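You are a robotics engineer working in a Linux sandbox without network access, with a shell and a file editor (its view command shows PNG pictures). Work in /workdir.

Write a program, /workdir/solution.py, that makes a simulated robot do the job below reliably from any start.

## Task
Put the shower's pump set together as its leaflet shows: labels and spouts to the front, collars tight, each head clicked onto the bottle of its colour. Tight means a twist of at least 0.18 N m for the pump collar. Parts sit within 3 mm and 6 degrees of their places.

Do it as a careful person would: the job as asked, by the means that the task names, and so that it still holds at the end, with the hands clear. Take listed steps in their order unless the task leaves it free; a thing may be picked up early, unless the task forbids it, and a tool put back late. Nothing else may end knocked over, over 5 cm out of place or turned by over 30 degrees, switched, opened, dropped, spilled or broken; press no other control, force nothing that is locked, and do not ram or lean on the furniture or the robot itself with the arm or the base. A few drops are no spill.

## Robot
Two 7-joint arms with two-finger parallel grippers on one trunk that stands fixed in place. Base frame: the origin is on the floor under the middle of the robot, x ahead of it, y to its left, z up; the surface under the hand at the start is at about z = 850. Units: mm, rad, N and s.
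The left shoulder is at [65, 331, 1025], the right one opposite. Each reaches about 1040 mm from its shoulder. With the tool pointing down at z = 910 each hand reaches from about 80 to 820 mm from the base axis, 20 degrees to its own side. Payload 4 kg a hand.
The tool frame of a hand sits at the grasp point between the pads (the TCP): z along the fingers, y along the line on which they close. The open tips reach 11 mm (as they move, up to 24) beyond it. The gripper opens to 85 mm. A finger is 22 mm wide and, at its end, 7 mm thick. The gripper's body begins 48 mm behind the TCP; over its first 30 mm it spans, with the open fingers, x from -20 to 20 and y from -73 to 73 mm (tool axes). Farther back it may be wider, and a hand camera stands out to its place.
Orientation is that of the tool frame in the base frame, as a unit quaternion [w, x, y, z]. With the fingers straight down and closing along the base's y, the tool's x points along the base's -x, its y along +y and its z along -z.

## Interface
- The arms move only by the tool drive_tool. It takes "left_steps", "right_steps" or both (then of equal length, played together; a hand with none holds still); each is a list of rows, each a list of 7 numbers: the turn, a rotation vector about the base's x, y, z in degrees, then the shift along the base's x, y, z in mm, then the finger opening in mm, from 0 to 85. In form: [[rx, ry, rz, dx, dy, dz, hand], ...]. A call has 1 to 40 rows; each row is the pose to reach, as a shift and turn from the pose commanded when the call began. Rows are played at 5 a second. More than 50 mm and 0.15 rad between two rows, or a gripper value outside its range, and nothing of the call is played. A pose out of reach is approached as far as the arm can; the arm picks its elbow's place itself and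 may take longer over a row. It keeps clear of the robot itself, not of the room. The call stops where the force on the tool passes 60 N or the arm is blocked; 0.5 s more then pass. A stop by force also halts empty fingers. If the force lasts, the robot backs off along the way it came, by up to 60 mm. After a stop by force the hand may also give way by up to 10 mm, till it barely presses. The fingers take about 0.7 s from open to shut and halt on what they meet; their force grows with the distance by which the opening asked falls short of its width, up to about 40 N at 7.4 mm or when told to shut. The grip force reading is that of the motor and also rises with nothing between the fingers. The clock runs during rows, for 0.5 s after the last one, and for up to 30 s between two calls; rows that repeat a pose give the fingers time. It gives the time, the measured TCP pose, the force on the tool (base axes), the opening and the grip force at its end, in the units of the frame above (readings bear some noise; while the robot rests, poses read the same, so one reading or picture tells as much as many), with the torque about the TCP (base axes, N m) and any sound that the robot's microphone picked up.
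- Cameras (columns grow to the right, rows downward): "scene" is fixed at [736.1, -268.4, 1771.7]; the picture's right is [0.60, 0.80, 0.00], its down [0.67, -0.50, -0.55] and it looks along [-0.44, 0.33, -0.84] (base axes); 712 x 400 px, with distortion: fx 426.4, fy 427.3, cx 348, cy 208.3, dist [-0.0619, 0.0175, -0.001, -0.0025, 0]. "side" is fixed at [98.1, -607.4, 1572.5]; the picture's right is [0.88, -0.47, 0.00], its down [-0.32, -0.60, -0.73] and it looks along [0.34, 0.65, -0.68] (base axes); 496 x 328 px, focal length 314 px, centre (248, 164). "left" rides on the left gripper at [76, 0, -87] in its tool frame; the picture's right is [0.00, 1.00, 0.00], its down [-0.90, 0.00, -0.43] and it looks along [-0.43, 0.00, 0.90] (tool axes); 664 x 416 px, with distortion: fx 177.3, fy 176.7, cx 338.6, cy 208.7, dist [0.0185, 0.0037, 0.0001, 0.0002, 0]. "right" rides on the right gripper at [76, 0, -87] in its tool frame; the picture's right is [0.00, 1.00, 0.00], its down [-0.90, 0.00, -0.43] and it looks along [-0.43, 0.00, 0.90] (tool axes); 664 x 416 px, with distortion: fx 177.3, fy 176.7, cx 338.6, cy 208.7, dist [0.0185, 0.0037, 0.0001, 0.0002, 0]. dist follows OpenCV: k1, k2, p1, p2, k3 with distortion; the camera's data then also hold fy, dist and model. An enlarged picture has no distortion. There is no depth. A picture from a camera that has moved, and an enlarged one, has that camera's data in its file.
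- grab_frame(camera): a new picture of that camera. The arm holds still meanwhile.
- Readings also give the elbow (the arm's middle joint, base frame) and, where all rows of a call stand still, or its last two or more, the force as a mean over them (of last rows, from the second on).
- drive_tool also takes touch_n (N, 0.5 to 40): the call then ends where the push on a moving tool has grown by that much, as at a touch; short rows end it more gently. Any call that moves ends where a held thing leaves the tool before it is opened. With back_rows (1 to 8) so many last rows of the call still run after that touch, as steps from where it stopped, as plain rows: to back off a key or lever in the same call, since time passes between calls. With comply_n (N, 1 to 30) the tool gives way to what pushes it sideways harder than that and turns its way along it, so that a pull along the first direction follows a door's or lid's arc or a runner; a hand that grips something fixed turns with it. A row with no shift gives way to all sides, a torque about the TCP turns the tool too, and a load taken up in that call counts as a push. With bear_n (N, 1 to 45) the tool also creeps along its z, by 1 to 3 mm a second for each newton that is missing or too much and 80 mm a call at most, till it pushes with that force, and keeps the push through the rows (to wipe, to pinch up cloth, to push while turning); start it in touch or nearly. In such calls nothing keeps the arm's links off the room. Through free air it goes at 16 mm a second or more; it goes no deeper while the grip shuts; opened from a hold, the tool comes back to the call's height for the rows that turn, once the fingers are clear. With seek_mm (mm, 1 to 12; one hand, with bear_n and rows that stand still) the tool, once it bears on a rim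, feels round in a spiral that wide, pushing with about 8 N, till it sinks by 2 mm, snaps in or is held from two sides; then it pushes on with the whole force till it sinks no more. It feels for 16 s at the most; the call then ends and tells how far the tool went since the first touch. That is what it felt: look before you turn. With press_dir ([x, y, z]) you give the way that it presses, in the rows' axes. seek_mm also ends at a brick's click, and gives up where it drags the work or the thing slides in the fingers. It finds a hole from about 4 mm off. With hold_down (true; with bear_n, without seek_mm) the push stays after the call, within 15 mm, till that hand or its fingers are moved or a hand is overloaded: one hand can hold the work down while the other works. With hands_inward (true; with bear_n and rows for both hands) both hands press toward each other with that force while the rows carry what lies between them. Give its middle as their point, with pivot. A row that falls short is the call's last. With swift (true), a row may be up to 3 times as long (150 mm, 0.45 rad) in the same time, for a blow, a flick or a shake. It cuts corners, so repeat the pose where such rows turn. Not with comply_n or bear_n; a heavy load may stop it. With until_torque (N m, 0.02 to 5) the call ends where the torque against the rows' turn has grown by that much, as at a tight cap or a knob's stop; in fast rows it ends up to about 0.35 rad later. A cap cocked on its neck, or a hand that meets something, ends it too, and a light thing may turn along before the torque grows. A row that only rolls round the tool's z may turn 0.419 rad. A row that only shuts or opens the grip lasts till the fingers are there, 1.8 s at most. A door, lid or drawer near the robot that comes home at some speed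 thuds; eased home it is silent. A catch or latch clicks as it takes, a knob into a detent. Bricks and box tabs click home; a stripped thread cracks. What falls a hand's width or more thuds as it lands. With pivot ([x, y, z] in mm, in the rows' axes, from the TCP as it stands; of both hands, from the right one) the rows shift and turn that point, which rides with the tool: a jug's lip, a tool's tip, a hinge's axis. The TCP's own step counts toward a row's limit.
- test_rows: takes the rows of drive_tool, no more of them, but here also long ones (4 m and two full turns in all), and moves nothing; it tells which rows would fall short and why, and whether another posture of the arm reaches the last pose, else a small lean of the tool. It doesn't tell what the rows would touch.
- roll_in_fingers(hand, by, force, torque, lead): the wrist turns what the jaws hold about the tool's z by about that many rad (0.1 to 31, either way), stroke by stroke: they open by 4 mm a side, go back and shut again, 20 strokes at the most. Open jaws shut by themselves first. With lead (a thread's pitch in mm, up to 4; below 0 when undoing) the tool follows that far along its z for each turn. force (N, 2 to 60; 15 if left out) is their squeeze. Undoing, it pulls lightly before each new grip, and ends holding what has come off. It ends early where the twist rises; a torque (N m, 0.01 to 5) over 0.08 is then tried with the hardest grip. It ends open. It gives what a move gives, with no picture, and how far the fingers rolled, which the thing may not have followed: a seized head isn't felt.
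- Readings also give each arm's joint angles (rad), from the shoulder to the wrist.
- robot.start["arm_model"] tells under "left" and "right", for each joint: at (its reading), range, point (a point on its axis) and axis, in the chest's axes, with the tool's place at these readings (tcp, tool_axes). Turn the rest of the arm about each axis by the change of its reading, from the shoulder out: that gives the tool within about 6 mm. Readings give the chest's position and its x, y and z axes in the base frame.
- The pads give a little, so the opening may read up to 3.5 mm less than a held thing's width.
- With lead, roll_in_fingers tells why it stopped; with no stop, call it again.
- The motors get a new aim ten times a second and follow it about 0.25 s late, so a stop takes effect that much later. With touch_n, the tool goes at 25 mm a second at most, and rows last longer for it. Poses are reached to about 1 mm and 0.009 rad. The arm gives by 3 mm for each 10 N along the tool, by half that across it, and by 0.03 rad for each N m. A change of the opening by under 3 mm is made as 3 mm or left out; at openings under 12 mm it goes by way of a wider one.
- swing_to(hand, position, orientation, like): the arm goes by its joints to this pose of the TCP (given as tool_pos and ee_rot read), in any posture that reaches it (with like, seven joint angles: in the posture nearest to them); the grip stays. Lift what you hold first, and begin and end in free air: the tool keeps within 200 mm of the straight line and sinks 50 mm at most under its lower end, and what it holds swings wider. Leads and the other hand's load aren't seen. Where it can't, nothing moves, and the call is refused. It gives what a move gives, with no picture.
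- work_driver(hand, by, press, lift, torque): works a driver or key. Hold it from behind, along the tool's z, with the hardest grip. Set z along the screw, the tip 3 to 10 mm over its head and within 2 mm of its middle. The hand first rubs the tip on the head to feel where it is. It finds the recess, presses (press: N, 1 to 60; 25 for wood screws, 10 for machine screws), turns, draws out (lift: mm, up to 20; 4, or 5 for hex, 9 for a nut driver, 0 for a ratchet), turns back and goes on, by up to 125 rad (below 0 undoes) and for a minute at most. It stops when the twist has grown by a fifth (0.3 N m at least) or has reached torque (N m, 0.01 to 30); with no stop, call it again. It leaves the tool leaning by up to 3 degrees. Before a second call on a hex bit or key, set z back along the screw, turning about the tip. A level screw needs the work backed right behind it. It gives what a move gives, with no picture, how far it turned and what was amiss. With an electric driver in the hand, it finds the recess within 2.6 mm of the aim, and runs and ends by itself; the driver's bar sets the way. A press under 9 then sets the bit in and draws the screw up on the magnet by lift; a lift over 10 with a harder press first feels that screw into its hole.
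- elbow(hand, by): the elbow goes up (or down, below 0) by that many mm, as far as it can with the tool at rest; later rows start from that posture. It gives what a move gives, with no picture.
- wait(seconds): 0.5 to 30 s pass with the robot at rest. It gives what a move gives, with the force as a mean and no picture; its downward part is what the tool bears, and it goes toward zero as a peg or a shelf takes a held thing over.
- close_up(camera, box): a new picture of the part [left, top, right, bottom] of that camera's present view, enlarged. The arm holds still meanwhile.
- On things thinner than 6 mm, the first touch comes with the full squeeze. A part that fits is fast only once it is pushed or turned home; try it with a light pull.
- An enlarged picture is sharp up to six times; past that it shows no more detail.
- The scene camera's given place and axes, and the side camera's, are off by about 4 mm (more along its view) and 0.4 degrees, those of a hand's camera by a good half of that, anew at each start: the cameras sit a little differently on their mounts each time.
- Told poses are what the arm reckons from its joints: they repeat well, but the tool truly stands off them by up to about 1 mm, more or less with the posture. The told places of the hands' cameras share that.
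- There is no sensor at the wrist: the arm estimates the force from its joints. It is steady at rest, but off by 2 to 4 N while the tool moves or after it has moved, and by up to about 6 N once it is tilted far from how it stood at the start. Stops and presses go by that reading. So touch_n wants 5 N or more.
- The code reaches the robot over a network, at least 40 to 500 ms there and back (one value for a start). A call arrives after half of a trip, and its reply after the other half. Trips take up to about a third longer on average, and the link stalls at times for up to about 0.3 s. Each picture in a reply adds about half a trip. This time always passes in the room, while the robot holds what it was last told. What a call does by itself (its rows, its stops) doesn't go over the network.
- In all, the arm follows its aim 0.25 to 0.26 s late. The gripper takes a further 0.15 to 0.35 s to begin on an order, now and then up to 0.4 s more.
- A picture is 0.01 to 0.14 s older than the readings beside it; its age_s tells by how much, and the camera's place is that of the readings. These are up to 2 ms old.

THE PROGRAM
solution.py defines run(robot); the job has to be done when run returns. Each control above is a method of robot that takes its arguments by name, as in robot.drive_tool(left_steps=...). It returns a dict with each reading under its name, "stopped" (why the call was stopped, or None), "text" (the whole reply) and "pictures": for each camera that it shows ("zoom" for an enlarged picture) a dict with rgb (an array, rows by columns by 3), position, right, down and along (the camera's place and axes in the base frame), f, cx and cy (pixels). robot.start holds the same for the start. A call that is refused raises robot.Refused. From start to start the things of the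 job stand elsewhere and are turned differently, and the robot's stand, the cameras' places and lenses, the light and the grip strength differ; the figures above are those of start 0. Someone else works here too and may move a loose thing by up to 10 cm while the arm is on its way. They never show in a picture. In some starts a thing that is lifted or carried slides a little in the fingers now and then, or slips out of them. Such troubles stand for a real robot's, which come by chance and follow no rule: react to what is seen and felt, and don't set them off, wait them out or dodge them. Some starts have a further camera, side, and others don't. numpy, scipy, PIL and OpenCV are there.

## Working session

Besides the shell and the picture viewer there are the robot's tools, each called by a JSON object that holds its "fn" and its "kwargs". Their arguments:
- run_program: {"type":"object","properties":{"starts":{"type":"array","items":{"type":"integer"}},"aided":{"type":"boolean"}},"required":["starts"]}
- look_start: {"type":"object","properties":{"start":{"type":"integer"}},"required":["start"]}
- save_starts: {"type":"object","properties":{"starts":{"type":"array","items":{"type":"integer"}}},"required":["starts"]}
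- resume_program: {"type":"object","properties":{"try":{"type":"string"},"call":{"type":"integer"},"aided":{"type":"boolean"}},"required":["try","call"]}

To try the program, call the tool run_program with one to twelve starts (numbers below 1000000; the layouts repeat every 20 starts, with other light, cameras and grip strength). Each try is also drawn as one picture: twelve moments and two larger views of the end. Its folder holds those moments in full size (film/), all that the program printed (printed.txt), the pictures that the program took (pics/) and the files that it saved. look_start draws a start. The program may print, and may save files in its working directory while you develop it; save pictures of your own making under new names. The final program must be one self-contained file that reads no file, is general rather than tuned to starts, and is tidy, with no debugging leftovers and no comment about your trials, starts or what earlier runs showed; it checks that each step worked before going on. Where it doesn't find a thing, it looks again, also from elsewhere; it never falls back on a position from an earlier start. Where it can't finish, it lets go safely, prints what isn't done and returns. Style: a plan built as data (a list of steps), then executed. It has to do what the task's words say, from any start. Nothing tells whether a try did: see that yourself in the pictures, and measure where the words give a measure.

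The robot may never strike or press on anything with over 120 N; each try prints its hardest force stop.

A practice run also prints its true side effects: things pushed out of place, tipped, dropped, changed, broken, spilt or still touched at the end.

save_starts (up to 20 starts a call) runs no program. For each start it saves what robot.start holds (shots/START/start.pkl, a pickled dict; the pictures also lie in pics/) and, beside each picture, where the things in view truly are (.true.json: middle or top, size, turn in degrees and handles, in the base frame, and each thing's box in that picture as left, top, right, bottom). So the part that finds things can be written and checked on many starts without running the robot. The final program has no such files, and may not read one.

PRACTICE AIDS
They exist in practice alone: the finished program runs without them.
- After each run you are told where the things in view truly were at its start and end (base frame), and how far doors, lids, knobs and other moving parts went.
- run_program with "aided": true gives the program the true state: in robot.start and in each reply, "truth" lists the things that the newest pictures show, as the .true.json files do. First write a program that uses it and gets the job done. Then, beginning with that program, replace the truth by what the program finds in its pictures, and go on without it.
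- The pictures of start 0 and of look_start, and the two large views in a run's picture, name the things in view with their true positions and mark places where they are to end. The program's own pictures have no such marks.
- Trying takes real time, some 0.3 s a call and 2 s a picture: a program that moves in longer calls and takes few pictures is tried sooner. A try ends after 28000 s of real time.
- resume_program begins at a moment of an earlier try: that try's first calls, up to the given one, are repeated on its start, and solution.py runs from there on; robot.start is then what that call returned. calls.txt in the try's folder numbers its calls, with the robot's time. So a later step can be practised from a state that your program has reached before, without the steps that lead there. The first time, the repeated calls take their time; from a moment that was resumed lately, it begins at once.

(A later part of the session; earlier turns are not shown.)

```bash
cd /workdir; cat src/10_geometry.py src/30_vision.py
```

```text
"""Puts the shower's pump set together as its leaflet shows.

The hand cameras find the caddy and the parts by fitting their shapes to close-ups. One hand fits each
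part while the other one watches. make_plan lists the steps; run carries them out and checks each.
"""

import contextlib
import functools
import itertools
from dataclasses import dataclass, field

import cv2
import numpy as np
from scipy.optimize import minimize
from scipy.spatial import ConvexHull
from scipy.spatial.transform import Rotation

# ---------------------------------------------------------------------------
# Geometry. Lengths are in mm, angles in degrees, poses are 4 x 4 matrices.
# ---------------------------------------------------------------------------

UP = np.array([0.0, 0.0, 1.0])
norm = np.linalg.norm
inv = np.linalg.inv


def unit(v):
    return v / (norm(v, axis=-1, keepdims=True) + 1e-12)


def wrap(angle):
    return (angle + 180.0) % 360.0 - 180.0


def heading(v):
    return float(np.degrees(np.arctan2(v[1], v[0])))


def angle_between(a, b):
    return float(np.degrees(np.arccos(np.clip(unit(a) @ unit(b), -1.0, 1.0))))


def shift(x=0.0, y=0.0, z=0.0):
    pose = np.eye(4)
    pose[:3, 3] = x, y, z
    return pose


def turn(x=0.0, y=0.0, z=0.0):
    pose = np.eye(4)
    pose[:3, :3] = cv2.Rodrigues(np.radians([x, y, z]).astype(float))[0]
    return pose


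def turn_vector(pose):
    return Rotation.from_matrix(pose[:3, :3]).as_rotvec(degrees=True)


def turn_onto(a, b):
    """The least turn that takes direction a to direction b."""
    return turn(*(unit(np.cross(a, b)) * angle_between(a, b)))


def carry(pose, points):
    return np.asarray(points, float) @ pose[:3, :3].T + pose[:3, 3]


def lean_of(pose):
    return angle_between(pose[:3, 2], UP)


def span(low, high, step):
    return np.linspace(low, high, int(round(abs(high - low) / step)) + 1)


def around(limit, step):
    """Zero and the steps to either side of it, the smallest first."""
    return sorted(step * np.arange(-(limit // step), limit // step + 1), key=abs)


def grid(*axes):
    return np.stack(np.meshgrid(*axes, indexing="ij"), -1).reshape(-1, len(axes)).astype(float)


# An edge is a table of samples: point, tangent, radius, slope. Where the radius
# is not zero, the point lies on the axis of a round body and the edge is that
# body's outline as the camera sees it.


def line(a, b, r0=0.0, r1=0.0, step=1.2):
    a, b = np.array(a, float), np.array(b, float)
    length = norm(b - a)
    count = max(2, int(length / step))
    t = ((np.arange(count) + 0.5) / count)[:, None]
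    slope = (abs(r1) - abs(r0)) / length
    return np.hstack([a + t * (b - a), 0 * t + unit(b - a), r0 + t * (r1 - r0), 0 * t + slope])


def flanks(a, b, r0, r1, step=1.2):
    return np.vstack([line(a, b, r0, r1, step), line(a, b, -r0, -r1, step)])


def ring(z, r, x=0.0, y=0.0, step=1.2):
    t = np.linspace(0, 2 * np.pi, max(12, int(2 * np.pi * r / step)), endpoint=False)
    c, s, o = np.cos(t), np.sin(t), 0 * t
    return np.stack([x + r * c, y + r * s, z + o, -s, c, o, o, o], 1)


def polygon(corners, step=3.0):
    return np.vstack([line(a, b, step=step) for a, b in zip(corners, np.roll(corners, 1, 0))])


def rectangle(x, y, z, half_x, half_y, step=3.0):
    signs = ((-1, -1), (1, -1), (1, 1), (-1, 1))
    return polygon([(x + i * half_x, y + j * half_y, z) for i, j in signs], step)


class Rod:
    """A solid cylinder or cut cone from a to b; plain numbers are heights on the z axis."""

    def __init__(self, a, b, r0, r1=None):
        self.a, self.b = (UP * end if np.isscalar(end) else np.array(end, float) for end in (a, b))
        self.r0, self.r1 = r0, r0 if r1 is None else r1
        self.length, self.axis = norm(self.b - self.a), unit(self.b - self.a)

    def distance(self, points):
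        offset = points - self.a
        along = offset @ self.axis
        radial = np.sqrt(np.maximum(np.einsum("...i,...i", offset, offset) - along**2, 0))
        side = radial - self.r0 - (self.r1 - self.r0) * np.clip(along / self.length, 0, 1)
        end = np.maximum(-along, along - self.length)
        return np.where((side > 0) & (end > 0), np.hypot(side, end), np.maximum(side, end))

    def outline(self):
        return [flanks(self.a, self.b, self.r0, self.r1)]

    def surface(self):
        step = max(4.0, max(self.r0, self.r1) / 3.5)
        frame = shift(*self.a) @ turn_onto(UP, self.axis)
        heights = span(0, self.length, min(step, self.length))
        rings = [(z, np.interp(z, (0, self.length), (self.r0, self.r1))) for z in heights]
        rings += [(z, r) for z, top in (rings[0], rings[-1]) for r in np.arange(step / 2, top, step)]
        return carry(frame, np.vstack([ring(z, r, step=step)[:, :3] for z, r in rings]))


class Block:
    """A solid box between two corners, with its edges rounded by a radius."""

    def __init__(self, low, high, radius=0.0):
        self.middle = (np.array(low, float) + high) / 2
        self.half = abs(np.array(high, float) - low) / 2
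        self.radius = radius

    def distance(self, points):
        q = abs(points - self.middle) - self.half + self.radius
        return norm(np.maximum(q, 0), axis=-1) + np.minimum(q.max(-1), 0) - self.radius

    def outline(self):
        if not self.radius:
            return []
        corners = self.middle + grid((-1, 1), (-1, 1), (-1, 1)) * (self.half - self.radius)
        pairs = [(a, b) for a, b in itertools.combinations(corners, 2) if np.sum(a != b) == 1]
        return [flanks(a, b, self.radius, self.radius, max(1.0, norm(a - b) / 60)) for a, b in pairs]

    def surface(self):
        step = max(4.0, np.median(self.half) / 2.2)
        points = grid(*(span(-h, h, min(step, 2 * h)) for h in self.half))
        return self.middle + points[(abs(points) > self.half - 1e-6).any(1)]


class Placed:
    """A solid at a pose within its body."""

    def __init__(self, solid, pose):
        self.solid, self.pose = solid, pose

    def distance(self, points):
        return self.solid.distance(carry(inv(self.pose), points))

    def surface(self):
        return carry(self.pose, self.solid.surface())


class Shape:
    """A rigid body: its solids, the edges that show in pictures, and how true to size those are.

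    Hints are pairs of a vote and an edge that is too vague to fit, or that must not show.
    """

    def __init__(self, solids, edges=(), outlined=True, tolerance=0.3, hints=()):
        self.solids, self.tolerance = solids, tolerance
        edges = [*edges, *(edge for solid in solids if outlined for edge in solid.outline())]
        voted = [*((1.0, edge) for edge in edges), *hints]
        self.edges = np.vstack([edge for _, edge in voted])
        self.votes = np.concatenate([np.full(len(edge), vote) for vote, edge in voted])
        self.skin = self.surface()
        self.middle = (self.skin.min(0) + self.skin.max(0)) / 2
        self.half = self.skin.max(0) - self.middle
        self.reach = norm(self.skin - self.middle, axis=1).max()

    def surface(self):
        points = np.vstack([solid.surface() for solid in self.solids])
        return points[self.distance(points) > -0.1]

    def corners(self):
        """For each solid, the points that span it."""
        return [points[ConvexHull(points).vertices] for points in (solid.surface() for solid in self.solids)]

    def distance(self, points):
        return np.min([solid.distance(points) for solid in self.solids], 0)

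    def gap(self, pose, points, limit):
        """The distance of each point from the body at that pose, up to a limit."""
        local = carry(inv(pose), points)
        near = np.all(abs(local - self.middle) < self.half + limit, -1)
        gaps = np.full(near.shape, float(limit))
        if near.any():
            gaps[near] = np.minimum(self.distance(local[near]), limit)
        return gaps

    def footprint(self, pose):
        """Seen from above at that pose: points within the body, and points just round it."""
        skin = carry(pose, self.skin)
        axes = [span(low - 8, high + 8, max(2.5, self.reach / 12)) for low, high in zip(skin.min(0), skin.max(0))]
        columns = grid(*axes).reshape(-1, len(axes[2]), 3)
        gaps = self.gap(pose, columns, 9)
        points, gaps = columns[np.arange(len(gaps)), gaps.argmin(1)], gaps.min(1)
        return points[gaps < 0], points[(gaps > 2) & (gaps < 7)]

    def hides(self, pose, points, eye, margin=-0.12):
        """Which points the body hides from the eye."""
        rays = unit(eye - points)
        to_middle = carry(pose, self.middle) - points
        nearest = np.sum(to_middle * rays, 1)
        tested = (norm(to_middle - rays * nearest[:, None], axis=1) < self.reach + 1) & (nearest > -self.reach)
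        steps = np.arange(0, 2 * self.reach, min(2.5, max(1.0, self.reach / 30)))
        along = np.maximum(nearest[tested] - self.reach, 0.6)[:, None] + steps
        along = np.minimum(along, norm(eye - points[tested], axis=1)[:, None] - 25)
        marched = points[tested, None] + rays[tested, None] * along[..., None]
        tested[tested] = (self.gap(pose, marched, 3.0) < margin).any(1)
        return tested

    def contour(self, pose, eye):
        """Points and tangents of all edges as seen from the eye, and which of them exist."""
        points, tangents = carry(pose, self.edges[:, :3]), self.edges[:, 3:6] @ pose[:3, :3].T
        radius, slope = self.edges[:, 6:7], self.edges[:, 7:8]
        along = np.sum((eye - points) * tangents, 1, keepdims=True)
        across = eye - points - along * tangents
        cosine = (abs(radius) + slope * along) / (norm(across, axis=1, keepdims=True) + 1e-9)
        sine = np.sign(radius) * np.sqrt(np.maximum(1 - cosine**2, 0))
        outward = cosine * unit(across) + sine * np.cross(tangents, unit(across))
        return points + abs(radius) * outward, tangents + slope * outward, abs(cosine[:, 0]) < 0.97


# ---------------------------------------------------------------------------
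# Pictures, and how shapes are fitted to them.
# ---------------------------------------------------------------------------

EDGE_DIRECTIONS = 8
TRAY_GREY = 120.0

# Ranges of hue, saturation and value, once the trays' grey is balanced to TRAY_GREY.
TINTS = {
    "orange": ((12, 36), (0.68, 1), (0.42, 9)),
    "amber": ((22, 48), (0.57, 1), (0.56, 9)),
    "green": ((85, 160), (0.28, 1), (0.12, 9)),
    "blue": ((195, 245), (0.38, 1), (0.15, 9)),
    "yellow": ((35, 60), (0.68, 1), (0.2, 9)),
    "red": ((-20, 14), (0.48, 1), (0.15, 9)),
    "purple": ((255, 310), (0.35, 1), (0.1, 9)),
    "white": ((-40, 320), (0, 0.22), (0.56, 9)),
    "paper": ((-40, 320), (0, 0.3), (0.3, 9)),
    "grey": ((-40, 320), (0, 0.28), (0.15, 9)),
    "black": ((-40, 320), (0, 0.5), (0, 0.29)),
}


def picture_pose(picture):
    pose = shift(*picture["position"])
    axes = np.array([picture["right"], picture["down"], picture["along"]]).T
    pose[:3, :3] = Rotation.from_matrix(axes).as_matrix()
    return pose


def sample(image, pixels):
    column, row = np.moveaxis(np.rint(pixels).astype(int), -1, 0)
    return image[np.clip(row, 0, image.shape[0] - 1), np.clip(column, 0, image.shape[1] - 1)]


class Camera:
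    """A hand camera: its mount as told and as measured, and its white balance.

    The skew is how far, as it watches the other hand work, it sees things off where that hand sees them.
    """

    def __init__(self, told):
        self.told = self.mount = told
        self.gains = np.ones(3, np.float32)
        self.skew = np.zeros(3)


class View:
    """A close-up, with the pose and the opening that the hand had then."""

    def __init__(self, picture, camera, tool, opening):
        self.rgb, self.focus = np.asarray(picture["rgb"], np.uint8), float(picture["f"])
        self.centre = np.array([picture["cx"], picture["cy"]]) - 0.5
        self.camera, self.tool = camera, tool
        self.hand = gripper_shape(round(float(np.clip(opening, 0, 85.5)), 1))

    @property
    def pose(self):
        return self.tool @ self.camera.mount

    @property
    def eye(self):
        return self.pose[:3, 3]

    def pixels(self, seen):
        return seen[..., :2] / np.maximum(seen[..., 2:], 1.0) * self.focus + self.centre

    def project(self, points):
        return self.pixels(carry(inv(self.pose), points))

    def scale(self, point):
        """Pixels per mm at the point."""
        return self.focus / np.maximum(carry(inv(self.pose), point)[..., 2], 1.0)

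    def frames(self, pixels):
        return np.all((pixels > 3) & (pixels < np.array(self.rgb.shape[1::-1]) - 4), -1)

    def silhouette(self, shape, pose):
        mask = np.zeros(self.rgb.shape[:2], np.uint8)
        seen = inv(self.pose) @ pose
        for corners in shape.corners:
            points = carry(seen, corners)
            if points[:, 2].min() > 5:
                cv2.fillConvexPoly(mask, cv2.convexHull(np.int32(8 * self.pixels(points))), 1, shift=3)
        return mask

    def tint(self, name):
        """For each pixel, how much it looks like that colour, or like coiled wire."""
        colours = cv2.GaussianBlur(self.rgb * self.camera.gains, (0, 0), 0.6)
        if name == "wire":
            grey = np.log(colours.mean(2) + 40)
            ridges = cv2.morphologyEx(grey, cv2.MORPH_TOPHAT, cv2.getStructuringElement(cv2.MORPH_ELLIPSE, (5, 5)))
            return np.clip(4 * cv2.GaussianBlur(np.clip((ridges - 0.05) / 0.06, 0, 1), (0, 0), 2.0), 0, 1)
        hsv = cv2.cvtColor(colours / 255, cv2.COLOR_RGB2HSV)
        hsv[..., 0] = (hsv[..., 0] + 40) % 360 - 40
        low, high = np.array(TINTS[name], float).T
        return cv2.inRange(hsv, low, high) / np.float32(255)

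    @functools.lru_cache(maxsize=10)
    def slopes(self):
        image = cv2.GaussianBlur(np.sqrt(self.rgb.astype(np.float32) + 8) * 20, (0, 0), 1.0)
        return cv2.Sobel(image, -1, 1, 0) / 8, cv2.Sobel(image, -1, 0, 1) / 8

    @functools.lru_cache(maxsize=10)
    def edge_gaps(self):
        """For each pixel and direction, the distance to the nearest edge that runs that way."""
        gx, gy = self.slopes()
        xx, yy, xy = (gx * gx).sum(2), (gy * gy).sum(2), (gx * gy).sum(2)
        angle, strength = 0.5 * np.arctan2(2 * xy, xx - yy), 50 * np.sqrt(xx + yy)
        dx, dy = (np.int16(strength * part(angle)) for part in (np.cos, np.sin))
        edges = cv2.Canny(dx, dy, 110, 220, L2gradient=True) > 0
        ways = np.arange(EDGE_DIRECTIONS, dtype=np.float32) * np.float32(np.pi / EDGE_DIRECTIONS)
        blanks = [np.uint8(~(edges & (abs(np.cos(angle - way)) > 0.93))) for way in ways]
        return np.dstack([cv2.distanceTransform(blank, cv2.DIST_L2, 3).clip(0, 99) for blank in blanks])


class Outline:
    """Those edges of a shape that one view shows, and their matches in the picture."""

    def __init__(self, view, shape, pose, others=()):
        points, tangents, shown = shape.contour(pose, view.eye)
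        shown &= view.frames(view.project(points))
        hand = [] if shape is view.hand else [(view.hand, view.tool)]
        for body, place in [*hand, *others]:
            shown[shown] = ~body.hides(place, points[shown], view.eye, 0.3)
        shown[shown] = ~shape.hides(pose, points[shown], view.eye)
        self.view, self.count, self.votes = view, int(shown.sum()), shape.votes[shown]
        self.points, self.tangents = carry(inv(pose), points[shown]), tangents[shown] @ pose[:3, :3]
        self.doubt = np.hypot(1.0, shape.tolerance * view.scale(points[shown]))

    def trace(self, seen):
        """Pixels and normals of the edges, for a pose of the shape in the camera's frame."""
        pixels = self.view.pixels(carry(seen, self.points))
        way = unit(self.view.pixels(carry(seen, self.points + 0.1 * self.tangents)) - pixels)
        return pixels, way[:, ::-1] * (-1, 1)

    def agreement(self, pose, shifts, slack):
        """For each shift of the pose, how many samples lie within the slack (mm) of an edge."""
        normals = self.trace(inv(self.view.pose) @ pose)[1]
        way = np.rint(np.arctan2(normals[:, 1], normals[:, 0]) / np.pi * EDGE_DIRECTIONS).astype(int)
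        points, gaps, sums = carry(pose, self.points), self.view.edge_gaps(), []
        reach, corner = np.maximum(1.5, slack * self.view.scale(points)), np.array(gaps.shape[1::-1]) - 1
        for batch in np.array_split(shifts, 1 + len(shifts) * self.count // 50000):
            column, row = np.rint(self.view.project(points + batch[:, None])).clip(0, corner).astype(int).T
            sums.append(np.exp(-0.5 * (gaps[row.T, column.T, way % EDGE_DIRECTIONS] / reach) ** 2) @ self.votes)
        return np.concatenate(sums)

    def match(self, seen, reach):
        """Looks for an edge on either side of each sample, up to that many pixels away."""
        pixels, self.normals = self.trace(seen)
        steps = np.arange(-reach - 1, reach + 1.1, 0.5)
        probes = np.float32(pixels[:, None] + self.normals[:, None] * steps[:, None])
        gx, gy = (cv2.remap(slope, probes, None, cv2.INTER_LINEAR) for slope in self.view.slopes())
        nx, ny = self.normals[:, None, :1], self.normals[:, None, 1:]
        across, along = norm(gx * nx + gy * ny, axis=2), norm(gy * nx - gx * ny, axis=2)
        here = across[:, 2:-2]
        peaks = (here > across[:, 1:-3]) & (here >= across[:, 3:-1]) & (here > np.maximum(1.5, 2 * along[:, 2:-2]))
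        merit = peaks * np.sqrt(here) * np.exp(-2 * (steps[2:-2] / reach) ** 2)
        each, best = np.arange(self.count), merit.argmax(1) + 2
        before, at, after = (across[each, best + k] for k in (-2, 0, 2))
        offsets = steps[best] + np.clip(0.5 * (before - after) / (before - 2 * at + after - 1e-9), -0.5, 0.5)
        self.matches = pixels + self.normals * offsets[:, None]
        self.matched = (merit.max(1) > 0) & (self.votes == 1)

    def misses(self, seen):
        pixels = self.view.pixels(carry(seen, self.points))
        return (np.sum((pixels - self.matches) * self.normals, 1) / self.doubt)[self.matched]


def fit(outlines, seen_at, spread, reaches=(8, 5, 3, 3)):
    """The changes that lay the outlines onto their pictures' edges.

    seen_at gives, for a vector of changes, each shape's pose in its camera's frame;
    spread tells how large each change is expected to be.
    """
    spread = np.asarray(spread, float)
    axes = np.diag(spread)[spread > 0]
    shown = [index for index, outline in enumerate(outlines) if outline.count]
    amounts = np.zeros(len(axes))

    def misses(amounts):
        poses = seen_at(amounts @ axes)
        return np.concatenate([[], *(outlines[index].misses(poses[index]) for index in shown)])

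    for reach in reaches:
        poses = seen_at(amounts @ axes)
        for index in shown:
            outlines[index].match(poses[index], reach)
        now, step = misses(amounts), np.zeros(len(axes))
        slopes = np.array([(misses(amounts + 1e-4 * way) - now) / 1e-4 for way in np.eye(len(axes))])
        for _ in range(8):
            weights = 0.5 / (1 + ((now + step @ slopes) / (reach / 4)) ** 2) ** 2
            weighted = slopes * weights
            step = -np.linalg.solve(weighted @ slopes.T + np.eye(len(axes)), weighted @ now + amounts)
        amounts = amounts + step
    return amounts @ axes


def nudged(pose, change, pivot=(0, 0, 0)):
    """The pose shifted and turned in its parent's axes, about a point of its own."""
    centre = carry(pose, pivot)
    return shift(*(centre + change[:3])) @ turn(*change[3:6]) @ shift(*-centre) @ pose


def upended(shape, pose):
    return pose @ nudged(np.eye(4), (0, 0, 0, 0, 180, 0), shape.middle)


def support(outlines, pose):
    """The share of the outlines that lies on edges of the pictures."""
    hits = sum(outline.agreement(pose, np.zeros((1, 3)), 0.4)[0] for outline in outlines if outline.count)
    return hits / max(12, sum(outline.votes.clip(0).sum() for outline in outlines))


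def tint_peaks(views, marks, rests, low, high, step, count, tints=None):
    """The poses over a rectangle at which the marks fall best on their tints in all views.

    A mark is a tint, a weight and points; a rest is a pose over the base frame's origin.
    """
    pad = int(max(norm(points, axis=1).max() for _, _, points in marks) / step) + 2
    columns, rows = (int((b - a) / step) + 1 for a, b in zip(low, high))
    cells = grid(np.arange(-pad, columns + pad), np.arange(-pad, rows + pad), [0]) * step + (*low, 0)
    tints = tints or {tint: [view.tint(tint) for view in views] for tint, _, _ in marks}

    @functools.lru_cache(maxsize=None)
    def layer(tint, height):
        total, seen = 0.0, 0.3
        for view, mask in zip(views, tints[tint]):
            pixels = view.project(cells + UP * height)
            shown = view.frames(pixels)
            total, seen = total + shown * sample(mask, pixels), seen + shown
        return np.float32(total / seen).reshape(columns + 2 * pad, rows + 2 * pad)

    scores = np.zeros((len(rests), columns, rows), np.float32)
    for score, rest in zip(scores, rests):
        for tint, weight, points in marks:
            for i, j, k in np.rint(carry(rest, points) / step).astype(int) + (pad, pad, 0):
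                score += weight / len(points) * layer(tint, k * step)[i : i + columns, j : j + rows]
    best, peaks, clear = scores.max(0), [], int(10 / step) + 1
    for _ in range(count):
        i, j = np.unravel_index(best.argmax(), best.shape)
        peaks.append((best[i, j], shift(low[0] + i * step, low[1] + j * step) @ rests[scores[:, i, j].argmax()]))
        best[max(0, i - clear) : i + clear + 1, max(0, j - clear) : j + clear + 1] = -9
    return peaks


def coverage(views, evidence, shape, pose):
    """The evidence within a shape's silhouettes, and their area, both as solid angles."""
    sums = np.array([0.0, 1e-9])
    for view, weights in zip(views, evidence):
        mask = view.silhouette(shape, pose)
        if area := cv2.countNonZero(mask) / view.focus**2:
            sums += cv2.mean(weights, mask)[0] * area, area
    return sums


def fill_silhouettes(views, evidence, shape, pose):
    """Shifts and turns a shape until its silhouettes take in the most evidence."""

    def lack(change):
        return -coverage(views, evidence, shape, nudged(pose, change, shape.middle))[0]

    change, steps = np.zeros(6), np.repeat([max(5, shape.reach / 4), 15], 3)
    for size in (1.0, -0.7, 0.3):
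        simplex = change + size * np.vstack([np.zeros(6), np.diag(steps)])
        change = minimize(lack, change, method="Nelder-Mead", options={"initial_simplex": simplex, "maxfev": 150}).x
    return nudged(pose, change, shape.middle)


def balance(camera, views, points):
    """Sets the camera's white balance by the trays, which are most of what is grey at these points."""
    pixels = [view.project(points) for view in views]
    colours = np.vstack([sample(view.rgb, p[view.frames(p)]) for view, p in zip(views, pixels)]) + 1.0
    saturation = 1 - colours.min(1) / colours.max(1)
    grey = saturation < np.mean(np.percentile(saturation, (15, 70)))
    camera.gains = np.float32(TRAY_GREY / np.median(colours[grey], 0))


def outlines_of(views, shape, pose, others=()):
    return [outline for view in views if (outline := Outline(view, shape, pose, others)).count]


def best_trial(outlines, poses, shifts, slack):
    """Of all the poses with all the shifts, the one whose outlines lie best on edges."""
    votes = np.zeros((len(poses), len(shifts))) - 1e-3 * norm(shifts, axis=1)
    for outline in outlines:
        votes += [outline.agreement(pose, shifts, slack) for pose in poses]
    pose, offset = np.unravel_index(votes.argmax(), votes.shape)
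    return shift(*shifts[offset]) @ poses[pose]


def align(views, shape, pose, slide, spread, others=(), reaches=(6, 4, 3)):
    """Slides a shape onto the edges in the views, by up to slide mm, and fits it there.

    Gives the pose and its support; spread is as for fit, in the base frame's axes.
    """
    outlines = outlines_of(views, shape, pose, others)
    if not outlines:
        return pose, 0.0
    step = max(0.5, slide / 6)
    trials = [nudged(pose, (0, 0, 0, 0, 0, yaw), shape.middle) for yaw in around(2 * spread[5], 1.0)]
    pose = best_trial(outlines, trials, grid(around(slide, step), around(slide, step), [0]), step)
    eyes = np.array([inv(outline.view.pose) for outline in outlines])
    change = fit(outlines, lambda change: eyes @ nudged(pose, change, shape.middle), spread, reaches)
    pose = nudged(pose, change, shape.middle)
    return pose, support(outlines, pose)


def calibrate(camera, finger_views, views, shape, pose):
    """Measures the camera's mount by the fingers and by a level shape seen from several sides."""
    camera.mount = camera.told
    fingers = [Outline(view, view.hand, view.tool) for view in finger_views]
    shifts = grid(span(-8.4, 8.4, 0.7), span(-8.4, 8.4, 0.7), span(-14, 14, 1.0))
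    votes = sum(f.agreement(f.view.tool, shifts @ f.view.tool[:3, :3].T, 0.4) for f in fingers)
    camera.mount = mount = shift(*-shifts[votes.argmax()]) @ camera.told
    for slide in (12, 4):
        pose, _ = align(views, shape, pose, slide, (3, 3, 3, 0, 0, 2), reaches=(10, 7, 5))
    outlines = [Outline(view, shape, pose) for view in views]

    def seen_at(change):
        eye, place = inv(nudged(mount, change[:6])), nudged(pose, change[6:])
        return [eye] * len(fingers) + [eye @ inv(view.tool) @ place for view in views]

    change = fit(fingers + outlines, seen_at, (2, 2, 2, 0.3, 0.3, 0.3, 2, 2, 2, 0, 0, 1), (6, 5, 4, 3, 3))
    camera.mount, pose = nudged(mount, change[:6]), nudged(pose, change[6:])
    return pose, support(outlines, pose), np.mean([support([f], f.view.tool) for f in fingers])
```

```bash
cd /workdir; cat src/35_things.py
```

```text
# ---------------------------------------------------------------------------
# The things on the bench, and what is known of them.
# ---------------------------------------------------------------------------

LEDGES = (3, 16, 42, 116)


class Trouble(Exception):
    """Something did not work out; the step is looked at anew and tried again."""


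@dataclass(eq=False)
class Thing:
    """A thing, the marks (tint, weight, points) that it is known by, and its pose while that is known."""

    name: str
    shape: Shape
    marks: list
    yaws: range = range(1)
    pose: np.ndarray = None
    home: np.ndarray = None
    last_seen: np.ndarray = None
    fumbles: list = field(default_factory=list)
    misses: list = field(default_factory=list)

    def lose(self, pose):
        self.pose, self.last_seen = None, carry(pose, self.shape.middle)

    def doubt(self, place):
        """How much less a sighting counts at a place that has been examined in vain before."""
        return 0.1 * sum(norm(place - miss) < 12 for miss in self.misses)

    @property
    def kind(self):
        return self.name.split()[-1]

    @property
    def tints(self):
        return {tint for tint, weight, _ in self.marks if weight > 0}

    @property
    def round(self):
        return len(self.yaws) == 1

    @property
    def middle(self):
        return carry(self.pose, self.shape.middle)

    @property
    def height(self):
        return 2 * self.shape.middle[2]


def hoops(*heights_and_radii, x=0.0, y=0.0):
    return np.vstack([ring(z, r, x, y, 8.0)[:, :3] for z, r in heights_and_radii])


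def border(x, y, z, half_x, half_y):
    return rectangle(x, y, z, half_x, half_y, 16.0)[:, :3]


def plain(tint, inside, outside, contrast=0.6):
    return [(tint, 1.0, inside), (tint, -contrast, outside)]


def new_caddy():
    plate = np.vstack([border(0, 0, 16, 113, 53), grid(span(-100, 100, 20), (-48, -18), [16])])
    floors = np.vstack([border(x, y, 16, 8, 8) for x, y in POCKETS.values()])
    rims = [border(x, y, 42, 30, 30) for x, y in POCKETS.values()]
    rims += [hoops((42, 8), x=x, y=y) for x, y in (FUNNEL_SOCKET, BRUSH_SOCKET)]
    weighted = [(0.6, plate), (0.4, floors), (-0.6, np.vstack(rims)), (-0.5, border(0, 0, 8, 132, 72))]
    return Thing("caddy", CADDY, [("black", *mark) for mark in weighted], range(0, 360, 5))


def new_tray(shape):
    inside = np.vstack([border(0, 0, 5, 117, 122), border(0, 0, 5, 70, 70)])
    return Thing("tray", shape, plain("grey", inside, border(0, 0, 0, 133, 138), 1.0), range(-21, 22, 3))


def new_leaflet():
    inside = grid([0], span(-200, 200, 20), (8, 16))
    outside = np.vstack([grid([0], span(-200, 200, 50), [-12]), grid([0], (-224, 224), (6, 12, 18, 24))])
    marks = plain("paper", carry(LEAFLET_LEAN, inside), carry(LEAFLET_LEAN, outside), 1.0)
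    return Thing("leaflet", LEAFLET, marks, range(-21, 22, 3))


def new_bottle(colour):
    marks = plain(colour, grid((-22, 22), (-22, 22), (8, 80, 96)), grid((-31, 0, 31), (-31, 0, 31), [96]))
    return Thing(f"{colour} bottle", BOTTLE, marks, range(0, 90, 6))


def new_barrel():
    marks = plain("white", hoops((110, 9.5), (108, 10), (80, 7)), hoops((110, 17)))
    return Thing("barrel", BARREL, marks + [("purple", -1.0, hoops((40, 2), (54, 2)))])


def new_spring():
    return Thing("spring", SPRING, plain("wire", hoops((3, 5), (12, 5), (21, 5)), hoops((3, 11), (21, 11))))


def new_piston():
    inside, outside = hoops((4, 4.5), (16, 2), (28, 2), (42, 2.5)), hoops((4, 10), (42, 8))
    return Thing("piston", PISTON, plain("red", inside, outside))


def new_collar():
    inside = hoops((2, 14), (14, 14), (18, 9), (20, 2))
    return Thing("collar", COLLAR, plain("black", inside, hoops((14, 21), (14, 25))))


def new_head(colour):
    tint = "amber" if colour == "orange" else colour
    body = plain(tint, hoops((16, 8), (16, 4)), hoops((16, 15), (16, 19)))
    spout = plain(tint, grid([0], span(-30, -14, 2), [12]), grid((-7, 7), span(-30, -18, 4), [12]))
    marks = [(tint, weight / 2, points) for _, weight, points in body + spout]
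    return Thing(f"{colour} head", HEAD, marks, range(0, 360, 5))


def new_funnel():
    return Thing("funnel", FUNNEL, plain("yellow", hoops((54, 19), (48, 17), (36, 9)), hoops((54, 26))))


def new_brush():
    bristles = plain("white", hoops((104, 8), (88, 8), (72, 8)), hoops((104, 15)))
    return Thing("brush", BRUSH, bristles + [("purple", 0.5, hoops((40, 3), (54, 3)))])


class Bench:
    """The table's height and all things that have been found on it."""

    def __init__(self):
        self.table = NOMINAL_TABLE
        self.caddy, self.leaflet = new_caddy(), new_leaflet()
        self.trays = {"left": new_tray(TALL_PARTS_TRAY), "right": new_tray(SMALL_PARTS_TRAY)}
        tall = [*map(new_bottle, POCKETS), new_brush(), new_funnel(), *(new_barrel() for _ in POCKETS)]
        small = [*map(new_head, POCKETS), *(new() for new in (new_collar, new_piston, new_spring) for _ in POCKETS)]
        self.kits = {"right": small, "left": tall}
        self.parts = tall + small

    def known(self, *but):
        things = [self.caddy, self.leaflet, *self.trays.values(), *self.parts]
        return [thing for thing in things if thing.pose is not None and thing not in but]

    def untouched(self):
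        return [part for part in self.parts if part.pose is not None and part.pose is part.home]

    def bodies(self, *but):
        return [(thing.shape, thing.pose) for thing in self.known(*but)]

    def floor(self, point):
        """The height of the table, the tray or the caddy under the point."""
        for base, height in [(self.caddy, CADDY_FLOOR), *((tray, TRAY_FLOOR) for tray in self.trays.values())]:
            if base.pose is not None and all(abs(carry(inv(base.pose), point)[:2]) < base.shape.half[:2]):
                return self.table + height
        return self.table

    def top(self):
        """The height of the tallest part, or of one that may stand somewhere unseen."""
        tops = [carry(part.pose, part.shape.skin)[:, 2].max() for part in self.known() if part in self.parts]
        return max([self.table + 120, *tops])

    def find_fixture(self, thing, views, low, high, riders=()):
        """Finds the caddy, a tray or the leaflet within a rectangle; riders are pairs of a part and its pose on it."""
        rests = [shift(z=self.table) @ turn(z=yaw) for yaw in thing.yaws]
        marks, fits = list(thing.marks), []
        for part, place in riders[: len(POCKETS)]:
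            marks += [(tint, weight / 2, carry(place, points)) for tint, weight, points in part.marks]
        for _, pose in tint_peaks(views, marks, rests, low, high, 4.0, 8):
            others = [(part.shape, pose @ place) for part, place in riders]
            fits.append(align(views, thing.shape, pose, 15, (3, 3, 0, 0, 0, 2), others, (8, 5, 3)))
            if fits[-1][1] > 0.6:
                break
        pose, share = max(fits, key=lambda found: found[1])
        print("fixture", thing.name, fmt(pose), round(share, 2), len(fits))  # DEV
        if share < 0.3:
            raise Trouble(f"the {thing.name} was not found")
        thing.pose = pose

    def standing(self, thing, views, area, count):
        """Pairs of a support and a pose at which the views show such a thing standing, the clearest first."""
        rests = [shift(z=self.table + 3) @ turn(z=yaw) for yaw in thing.yaws]
        spread, found = (1, 1, 0.1, 0.3, 0.3, 0 if thing.round else 5), []
        for score, pose in tint_peaks(views, thing.marks, rests, *area, 2.0, count):
            if score > 0.25:
                pose[2, 3] = self.floor(pose[:3, 3])
                pose, share = align(views, thing.shape, pose, 4, spread)
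                found.append((score * share, share, pose))
        return [sighting[1:] for sighting in sorted(found, key=lambda sighting: -sighting[0])]

    def evidence(self, thing, view, centre):
        """For each pixel, whether it speaks for the thing (1), against it (-1) or shows something else (0)."""

        def disc(width):
            return cv2.getStructuringElement(cv2.MORPH_ELLIPSE, 2 * [int(width * view.scale(centre)) | 1])

        tinted = np.max([view.tint(tint) for tint in thing.tints], 0)
        if thing.kind in ("spring", "brush"):
            tinted = cv2.morphologyEx(tinted, cv2.MORPH_CLOSE, disc(9))
        wide = cv2.morphologyEx(tinted, cv2.MORPH_OPEN, np.ones_like(disc(4 * np.median(thing.shape.half))))
        weights = (2 * tinted - 1) * (wide < 0.5)
        for other in self.known(thing, self.caddy, *self.trays.values()):
            covered = view.silhouette(other.shape, other.pose) > 0
            alike = other is self.leaflet or tinted[covered].sum() > 0.4 * covered.sum()
            weights[covered] = 0 if alike else weights[covered].clip(0)
        return weights * (1 - view.silhouette(view.hand, view.tool))

    def fallen(self, thing, views, evidence, area):
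        """Pairs of a support and a pose at which the views show such a thing, whichever way up and on whatever."""
        shape, others, firsts, further = thing.shape, self.bodies(thing), [], []
        for lean in (0, 90, 180) if thing.round else (0, 90, 180, 270):
            rest = shift(z=-carry(turn(y=lean), shape.skin)[:, 2].min()) @ turn(y=lean)
            yaws = range(0, 360, 360 if thing.round and lean != 90 else 12)
            rests = [shift(z=self.table + ledge) @ turn(z=yaw) @ rest for ledge in LEDGES for yaw in yaws]
            marks = plain("own", *shape.footprint(rest), 0.4)
            marks = [(tint, weight, carry(inv(rest), points)) for tint, weight, points in marks]
            peaks = tint_peaks(views, marks, rests, *area, 3.0, 3, {"own": evidence})
            firsts, further = firsts + peaks[:1], further + peaks[1:]
        level, free = (2, 2, 0, 0, 0, 4), (2, 2, 2, 4, 4, 4)
        for _, rough in firsts + sorted(further, key=lambda peak: -peak[0])[:3]:
            filled = fill_silhouettes(views, evidence, shape, rough)
            flipped = fill_silhouettes(views, evidence, shape, upended(shape, filled))
            flat = shift(z=self.floor(rough[:3, 3]) - carry(rough, shape.skin)[:, 2].min()) @ rough
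            starts = [(flat, level), (upended(shape, flat), level), (rough, free)]
            for start, spread in [*starts, (filled, free), (flipped, free)]:
                pose, share = align(views, shape, start, 3 + shape.reach / 10, spread, others, (8, 6, 4, 3))
                skin = carry(pose, shape.skin)
                height = skin[:, 2].min() - self.floor(skin[skin[:, 2].argmin()])
                share -= 0.04 * (spread == free)
                if abs(height) < 3:
                    yield share, shift(z=-height) @ pose
                elif height > 0 and abs(self.gaps(skin, thing).min()) < 5:
                    yield share, pose

    def is_free(self, thing, pose, *but):
        middle, others = carry(pose, [thing.shape.middle]), self.known(thing, *but)
        return all(other.shape.gap(other.pose, middle, 5)[0] > 3 for other in others if other in self.parts)

    def find_parts(self, things, views, area):
        """Looks for things that are alike and stand upright."""
        missing = list(things)
        for share, pose in self.standing(things[0], views, area, len(things) + 3):
            if missing and share > 0.42 and self.is_free(missing[0], pose):
                missing[0].pose = missing[0].home = pose
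                missing.pop(0)

    def sightings(self, thing, views, centre, reach):
        """Pairs of a merit and a pose at which the views show a thing that may lie any way, the best first."""
        area, found = (centre[:2] - reach, centre[:2] + reach), []
        evidence = [self.evidence(thing, view, centre) for view in views]
        loose = [part for part in self.untouched() if not part.tints & thing.tints]
        for share, pose in [*self.standing(thing, views, area, 6), *self.fallen(thing, views, evidence, area)]:
            if thing.kind == "spring" and lean_of(pose) > 90:
                pose = upended(thing.shape, pose)
            if self.is_free(thing, pose, *loose):
                skin = carry(pose, thing.shape.skin)
                sunk = max(0, -2 - self.gaps(skin, thing, *loose).min())
                framed = sum(view.frames(view.project(skin)).mean() for view in views)
                merit = share + 0.5 * np.divide(*coverage(views, evidence, thing.shape, pose)) - sunk / 20
                found.append((merit * min(1.0, framed / 1.5), pose))
        return sorted(found, key=lambda sighting: -sighting[0])

    def note_found(self, thing, pose):
        """Takes the pose as the thing's; a part that stood in that place has been knocked away."""
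        for part in self.untouched():
            if part.shape.gap(part.pose, carry(pose, thing.shape.skin), 3).min() < -2:
                part.lose(part.pose)
        thing.pose = pose

    def find_label(self, bottle, views):
        """Turns the bottle's pose so that its front is the side that shows the label, if one does."""
        label, scores = grid(span(-18, 18, 4), [-26.2], span(35, 67, 4)), np.zeros(4)
        poses = [bottle.pose @ turn(z=90 * side) for side in range(4)]
        for view in views:
            white = view.tint("white")
            for side, pose in enumerate(poses):
                points = carry(pose, label)
                shown = view.frames(view.project(points)) & (unit(points - view.eye) @ pose[:3, 1] > 0.12)
                for shape, place in [(view.hand, view.tool), *self.bodies(bottle)]:
                    shown[shown] = ~shape.hides(place, points[shown], view.eye, 1.5)
                share = sample(white, view.project(points[shown])).sum() / max(shown.sum(), 0.6 * len(label))
                scores[side] = max(scores[side], share)
        bottle.pose = poses[scores.argmax()]
        print("label", bottle.name, scores)  # DEV
        return scores.max() > max(0.5, np.sort(scores)[-2] + 0.3)

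    def crowding(self, part, point):
        """The share of the floor round the point that things other than the part take up; what is near counts most."""
        patch = hoops(*((0, radius) for radius in span(5, part.shape.reach + 50, 4)))
        taken = self.gaps(patch + (*point[:2], self.floor(point) + 3), part) < 2
        return np.average(taken, weights=norm(patch, axis=1) ** -1.5)

    def gaps(self, points, *but, limit=6.0):
        """How near each point comes to the table or to any known thing, up to a limit."""
        low, high = points.min(0) - limit, points.max(0) + limit
        near = [t for t in self.known(*but) if norm(t.middle - np.clip(t.middle, low, high)) < t.shape.reach]
        over_table = np.minimum(points[:, 2] - self.table, limit)
        return np.min([over_table, *(thing.shape.gap(thing.pose, points, limit) for thing in near)], 0)
```

```bash
cd /workdir; cat src/50_survey.py src/70_plan.py
```

```text
# ---------------------------------------------------------------------------
# Looking over the bench.
# ---------------------------------------------------------------------------

HIGH = NOMINAL_TABLE + 300
MOST_LEAN = 40.0
SEARCH_RANGE = np.array([200, 280])


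def retry(what, attempts):
    """Makes one attempt after the other until one works."""
    for attempt in attempts:
        try:
            return attempt()
        except Trouble as trouble:
            print(f"Could not yet {what}: {trouble}.")
    raise Trouble(f"Could not {what}")


class Scout:
    """Moves the hand cameras about to find things."""

    def __init__(self, arms, bench):
        self.arms, self.bench = arms, bench

    def other(self, arm):
        return self.arms["right" if arm.side == "left" else "left"]

    def take_turn(self, arm, *places):
        """Takes the other arm to its own side, clear of this one and of the places, to watch the caddy."""
        other, (x, y) = self.other(arm), self.bench.caddy.pose[:2, 3]
        out = max(other.sign * y + 320, *(other.sign * place[1] + 240 for place in (arm.aim[:3, 3], *places)))
        post = other.eased(tool_pose((x - 50, other.sign * out, self.bench.table + 230), 0, (arm.sign * 40, 0, 0)))
        if norm(other.aim - post) > 20:
            other.travel(post, self.bench.table + 230)

    def overview(self, x):
        for arm in self.arms.values():
            arm.climb(HIGH)
        for arm in sorted(self.arms.values(), key=lambda arm: arm.sign * arm.aim[1, 3]):
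            arm.move(tool_pose((x, arm.sign * 220, HIGH + 50), 0), grip=85)
        views = []
        for arm in self.arms.values():
            views += [arm.look((x + 20, arm.sign * y, NOMINAL_TABLE), 760) for y in (60, 380)]
            balance(arm.camera, views[-2:], grid(span(x - 140, x + 100, 10), span(-550, 550, 10), [NOMINAL_TABLE]))
        return views

    def calibrate(self, arm):
        """Looks at the caddy and the fingers from three sides; gives the table's height."""
        caddy = self.bench.caddy
        natural = heading(caddy.middle - arm.shoulder)
        views, finger_views = [], []
        for azimuth, height in ((-110, 210), (110, 210), (0, 280)):
            goal = tool_pose((*caddy.middle[:2], NOMINAL_TABLE + height), natural + azimuth)
            arm.travel(arm.eased(goal), NOMINAL_TABLE + 210, grip=40)
            views.append(arm.look(caddy.middle, 420))
            finger_views.append(arm.look(carry(arm.pose, (0, 0, 16)), 88))
        pose, share, finger_share = calibrate(arm.camera, finger_views, views, CADDY, caddy.pose)
        print("calibrated", arm.side, pose[:3, 3], share, finger_share, arm.camera.mount[:3, 3])  # DEV
        if min(share, finger_share) < 0.7:
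            raise Trouble(f"the {arm.side} camera could not be measured against the caddy")
        caddy.pose = pose
        return pose[2, 3]

    def find_fixtures(self, x):
        bench, views = self.bench, self.overview(x)
        bench.find_fixture(bench.caddy, views, (220, -350), (700, 350))
        heights, views_ahead = [], []
        for arm in self.arms.values():
            self.take_turn(arm)
            heights.append(self.calibrate(arm))
            ahead = bench.caddy.middle + (250, 0, 0)
            self.view_from(arm, bench.caddy.middle + (90, arm.sign * 100, 400), ahead)
            views_ahead.append(arm.look(ahead, 1500))
        bench.table = bench.caddy.pose[2, 3] = np.mean(heights)
        for arm, height in zip(self.arms.values(), heights):
            arm.camera.mount = shift(z=height - bench.table) @ arm.camera.mount
        x, y = bench.caddy.pose[:2, 3]
        bench.find_fixture(bench.trays["left"], views, (220, y + 100), (700, y + 600))
        bench.find_fixture(bench.trays["right"], views, (220, y - 600), (700, y - 100))
        back = max(tray.pose[0, 3] for tray in bench.trays.values()) + 135
        bench.find_fixture(bench.leaflet, views_ahead, (back, y - 400), (back + 250, y + 400))
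        dbg("leaflet", [(view, LEAFLET, bench.leaflet.pose) for view in views_ahead])  # DEV

    def view_from(self, arm, eye, point):
        """Takes the camera to the eye's place, or as near as it gets, and has it face the point."""
        home = np.array([arm.shoulder[0] + 400, arm.shoulder[1], eye[2]])
        for place in np.linspace(eye, home, 20):
            lean = np.clip(np.degrees(np.arctan2(point[0] - place[0], place[2] - point[2])) + 4, -12, 25)
            pose = tool_pose((0, 0, 0), 0, (0, -lean, 0))
            pose = shift(*(place - (pose @ arm.camera.mount)[:3, 3])) @ pose
            if arm.reaches(pose):
                break
        self.take_turn(arm, pose[:3, 3])
        with contextlib.suppress(Trouble):
            arm.travel(pose, self.bench.table + 220, grip=85)

    def scan(self, arm, centre, tall, beyond=1):
        """Pictures of the table round the centre from three places, two of them beyond it (1) or before it (-1)."""
        height, width = (380, 480) if tall else (310, 340)
        centre, views = np.array([*centre[:2], self.bench.table]), []
        for x, y in ((0.3, -0.33), (-0.08, 0), (0.3, 0.33))[:: arm.sign]:
            self.view_from(arm, centre + (beyond * x * width, y * width, height), centre)
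            views += [arm.look(centre + (dx, 0.6 * y * width, 20), width) for dx in (-80, 90)]
        return views

    def survey(self):
        """Finds the caddy, the trays and the leaflet, and then the parts on and round the trays."""
        bench = self.bench
        retry("look over the bench", [functools.partial(self.find_fixtures, x) for x in (400, 470, 340, 420)])
        for side, parts in bench.kits.items():
            centre = bench.trays[side].middle
            views = self.scan(self.arms[side], centre, side == "left")
            area = centre[:2] - SEARCH_RANGE, centre[:2] + SEARCH_RANGE
            for name in dict.fromkeys(part.name for part in parts):
                bench.find_parts([part for part in parts if part.name == name], views, area)
            for part in parts:
                self.find_front(self.arms[side], part, views)

    def nearest_arm(self, point):
        return self.arms["left" if point[1] > self.bench.caddy.pose[1, 3] else "right"]

    def examine(self, part, place):
        """Looks closely for the part at a place, from above and from sides on which nothing hides it."""
        bench, arm, views = self.bench, self.nearest_arm(place), []
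        above = np.array([*place[:2], max(bench.table + 310, place[2] + 250)])
        eyes = [above + 120 * turn(z=angle)[:3, 0] for angle in range(0, 360, 30)]
        eyes = [eye for eye in eyes if not any(shape.hides(pose, place[None], eye) for shape, pose in bench.bodies())]
        for eye in [above, *eyes[:: 1 + len(eyes) // 4]]:
            self.view_from(arm, eye, place)
            views.append(arm.look(place, 4 * part.shape.reach))
        checkpoint(arm.robot, self, part, place, len(views), name="ex")  # DEV
        for merit, pose in bench.sightings(part, views, place, part.shape.reach + 15)[:1]:
            print("EXAM", part.name, fmt(pose), round(merit, 2))  # DEV
            if merit > 0.7:
                bench.note_found(part, pose)
        self.find_front(arm, part, views)

    def search(self, part):
        """Looks for a part where it was last seen, then all over the bench."""
        bench = self.bench
        tall = part in bench.kits["left"]
        own, far = (bench.trays[side].middle for side in ("left", "right")[:: 1 if tall else -1])
        likely = [centre for centre in (part.last_seen, bench.caddy.middle) if centre is not None]
        scans = list(itertools.product(likely, (1, -1)))
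        scans.insert(len(likely) - 1, (own + (-70, 0, 0), 1))
        for centre, beyond in [*scans, (own + (0, np.sign(own[1] - far[1]) * 150, 0), 1), (far, 1)]:
            views = self.scan(self.nearest_arm(centre), centre, tall, beyond)
            checkpoint(self.arms["left"].robot, self, part, centre, name="se")  # DEV
            sightings = bench.sightings(part, views, centre, SEARCH_RANGE)
            places = [(merit, carry(pose, part.shape.middle)) for merit, pose in sightings]
            for _ in range(2):
                merit, place = max(places, key=lambda seen: seen[0] - part.doubt(seen[1]), default=(0, centre))
                if merit - part.doubt(place) < 0.5:
                    break
                print("SEEN", part.name, place, round(merit, 2))  # DEV
                self.examine(part, place)
                if part.pose is not None:
                    print("FOUND", part.name, fmt(part.pose))  # DEV
                    return
                part.misses.append(place)
                places = [seen for seen in places if norm(seen[1] - place) > 20]
        raise Trouble(f"the {part.name} was not found")

    def find_front(self, arm, part, views):
        """Finds a standing bottle's label, looking at its sides if need be; without one it is not found."""
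        if part.kind != "bottle" or part.pose is None or lean_of(part.pose) > MOST_LEAN:
            return
        if self.bench.find_label(part, views):
            return
        centre = part.pose[:3, 3]
        sides = [(part.pose @ turn(z=angle))[:3, 0] for angle in range(0, 360, 90)]
        for outward in sorted(sides, key=lambda side: side[0]):
            self.view_from(arm, centre + 150 * outward + 330 * UP, centre)
            if self.bench.find_label(part, [arm.look(part.middle, 200)]):
                return
        part.lose(part.pose)

    def follow_caddy(self, parts):
        """Finds the caddy anew, and with it the parts that sit in it."""
        caddy, centre = self.bench.caddy, self.bench.caddy.middle
        riders = [(part, inv(caddy.pose) @ part.pose) for part in parts]
        views = self.scan(self.nearest_arm(centre), centre, True)
        self.bench.find_fixture(caddy, views, centre[:2] - 130, centre[:2] + 130, riders)
        for part, place in riders:
            part.pose = caddy.pose @ place


# ---------------------------------------------------------------------------
# The plan.
# ---------------------------------------------------------------------------


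@dataclass(frozen=True, eq=False)
class Joint:
    """Where a part sits on the part of another joint, or in the caddy.

    The seat is where its foot ends. The others are heights over the seat: where it first meets its
    base, where it has surely entered, where it is let go, and where it rests until it is made fast.
    """

    part: str
    base: "Joint"
    seat: tuple
    mouth: float
    entry: float
    release: float
    rest: float = 0.0

    @property
    def level(self):
        return self.seat[2] + (self.base.level if self.base else 0.0)

    @property
    def root(self):
        return self.base.root if self.base else self

    def __str__(self):
        return f"the {self.part} of the {self.root.part}" if self.base else f"the {self.part}"


@dataclass(frozen=True)
class Step:
    action: str
    joint: Joint

    def __str__(self):
        return f"{self.action} {self.joint}"


def make_plan():
    """The leaflet's steps, in its order."""
    bottles = [Joint(f"{colour} bottle", None, (*pocket, 18), 24, 14, 0.5) for colour, pocket in POCKETS.items()]
    barrels = [Joint("barrel", bottle, (0, 0, 6), 46, 32, 9.5) for bottle in bottles]
    springs = [Joint("spring", barrel, (0, 0, 72), 38, 33, 29) for barrel in barrels]
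    pistons = [Joint("piston", barrel, (0, 0, 94), 16, 13.5, 0.5) for barrel in barrels]
    collars = [Joint("collar", barrel, (0, 0, 96), 42, 12, 8.3, 8) for barrel in barrels]
    heads = [Joint(f"{colour} head", collar, (0, 0, 33), 9, 7, 1.2, 1.2) for colour, collar in zip(POCKETS, collars)]
    brush = Joint("brush", None, (*BRUSH_SOCKET, 18), 26, 16, 0.7)
    funnel = Joint("funnel", None, (*FUNNEL_SOCKET, 18), 22, 12, 0.7)
    stages = [
        (bottles + barrels, ("insert", "settle")),
        (springs, ("insert",)),
        (pistons, ("insert", "settle")),
        (collars, ("insert", "tighten")),
        (heads, ("insert", "straighten", "click")),
        ([brush, funnel], ("insert", "settle")),
    ]
    return [Step(action, joint) for joints, actions in stages for joint in joints for action in actions]


def carry_out(fitter, step):
    print("STEP", step, now())  # DEV
    try:
        getattr(fitter, step.action)(step.joint)
    except Trouble:
        fitter.hands.withdraw()
        raise


def run(robot):
    readings = dict(robot.start)
    scout = Scout({side: Arm(robot, side, readings) for side in ("left", "right")}, Bench())
    fitter, plan = Fitter(scout), make_plan()
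    try:
        scout, fitter, plan = restore(robot, scout, fitter, plan) or (scout.survey(), (scout, fitter, plan))[1]  # DEV: scout.survey()
        while plan:
            checkpoint(robot, scout, fitter, plan)  # DEV
            devretry(fitter, plan, plan[0], [functools.partial(carry_out, fitter, plan[0])] * 7)  # DEV: retry(plan[0], [functools.partial(carry_out, fitter, plan[0])] * 12)
            plan.pop(0)
    except Trouble as trouble:
        print(f"{trouble}. Not done: {'; '.join(map(str, plan))}.")
    try:
        fitter.hands.put_back()
        for arm in scout.arms.values():
            scout.take_turn(arm)
    except Trouble as trouble:
        print(f"The hands could not be taken clear: {trouble}")
```

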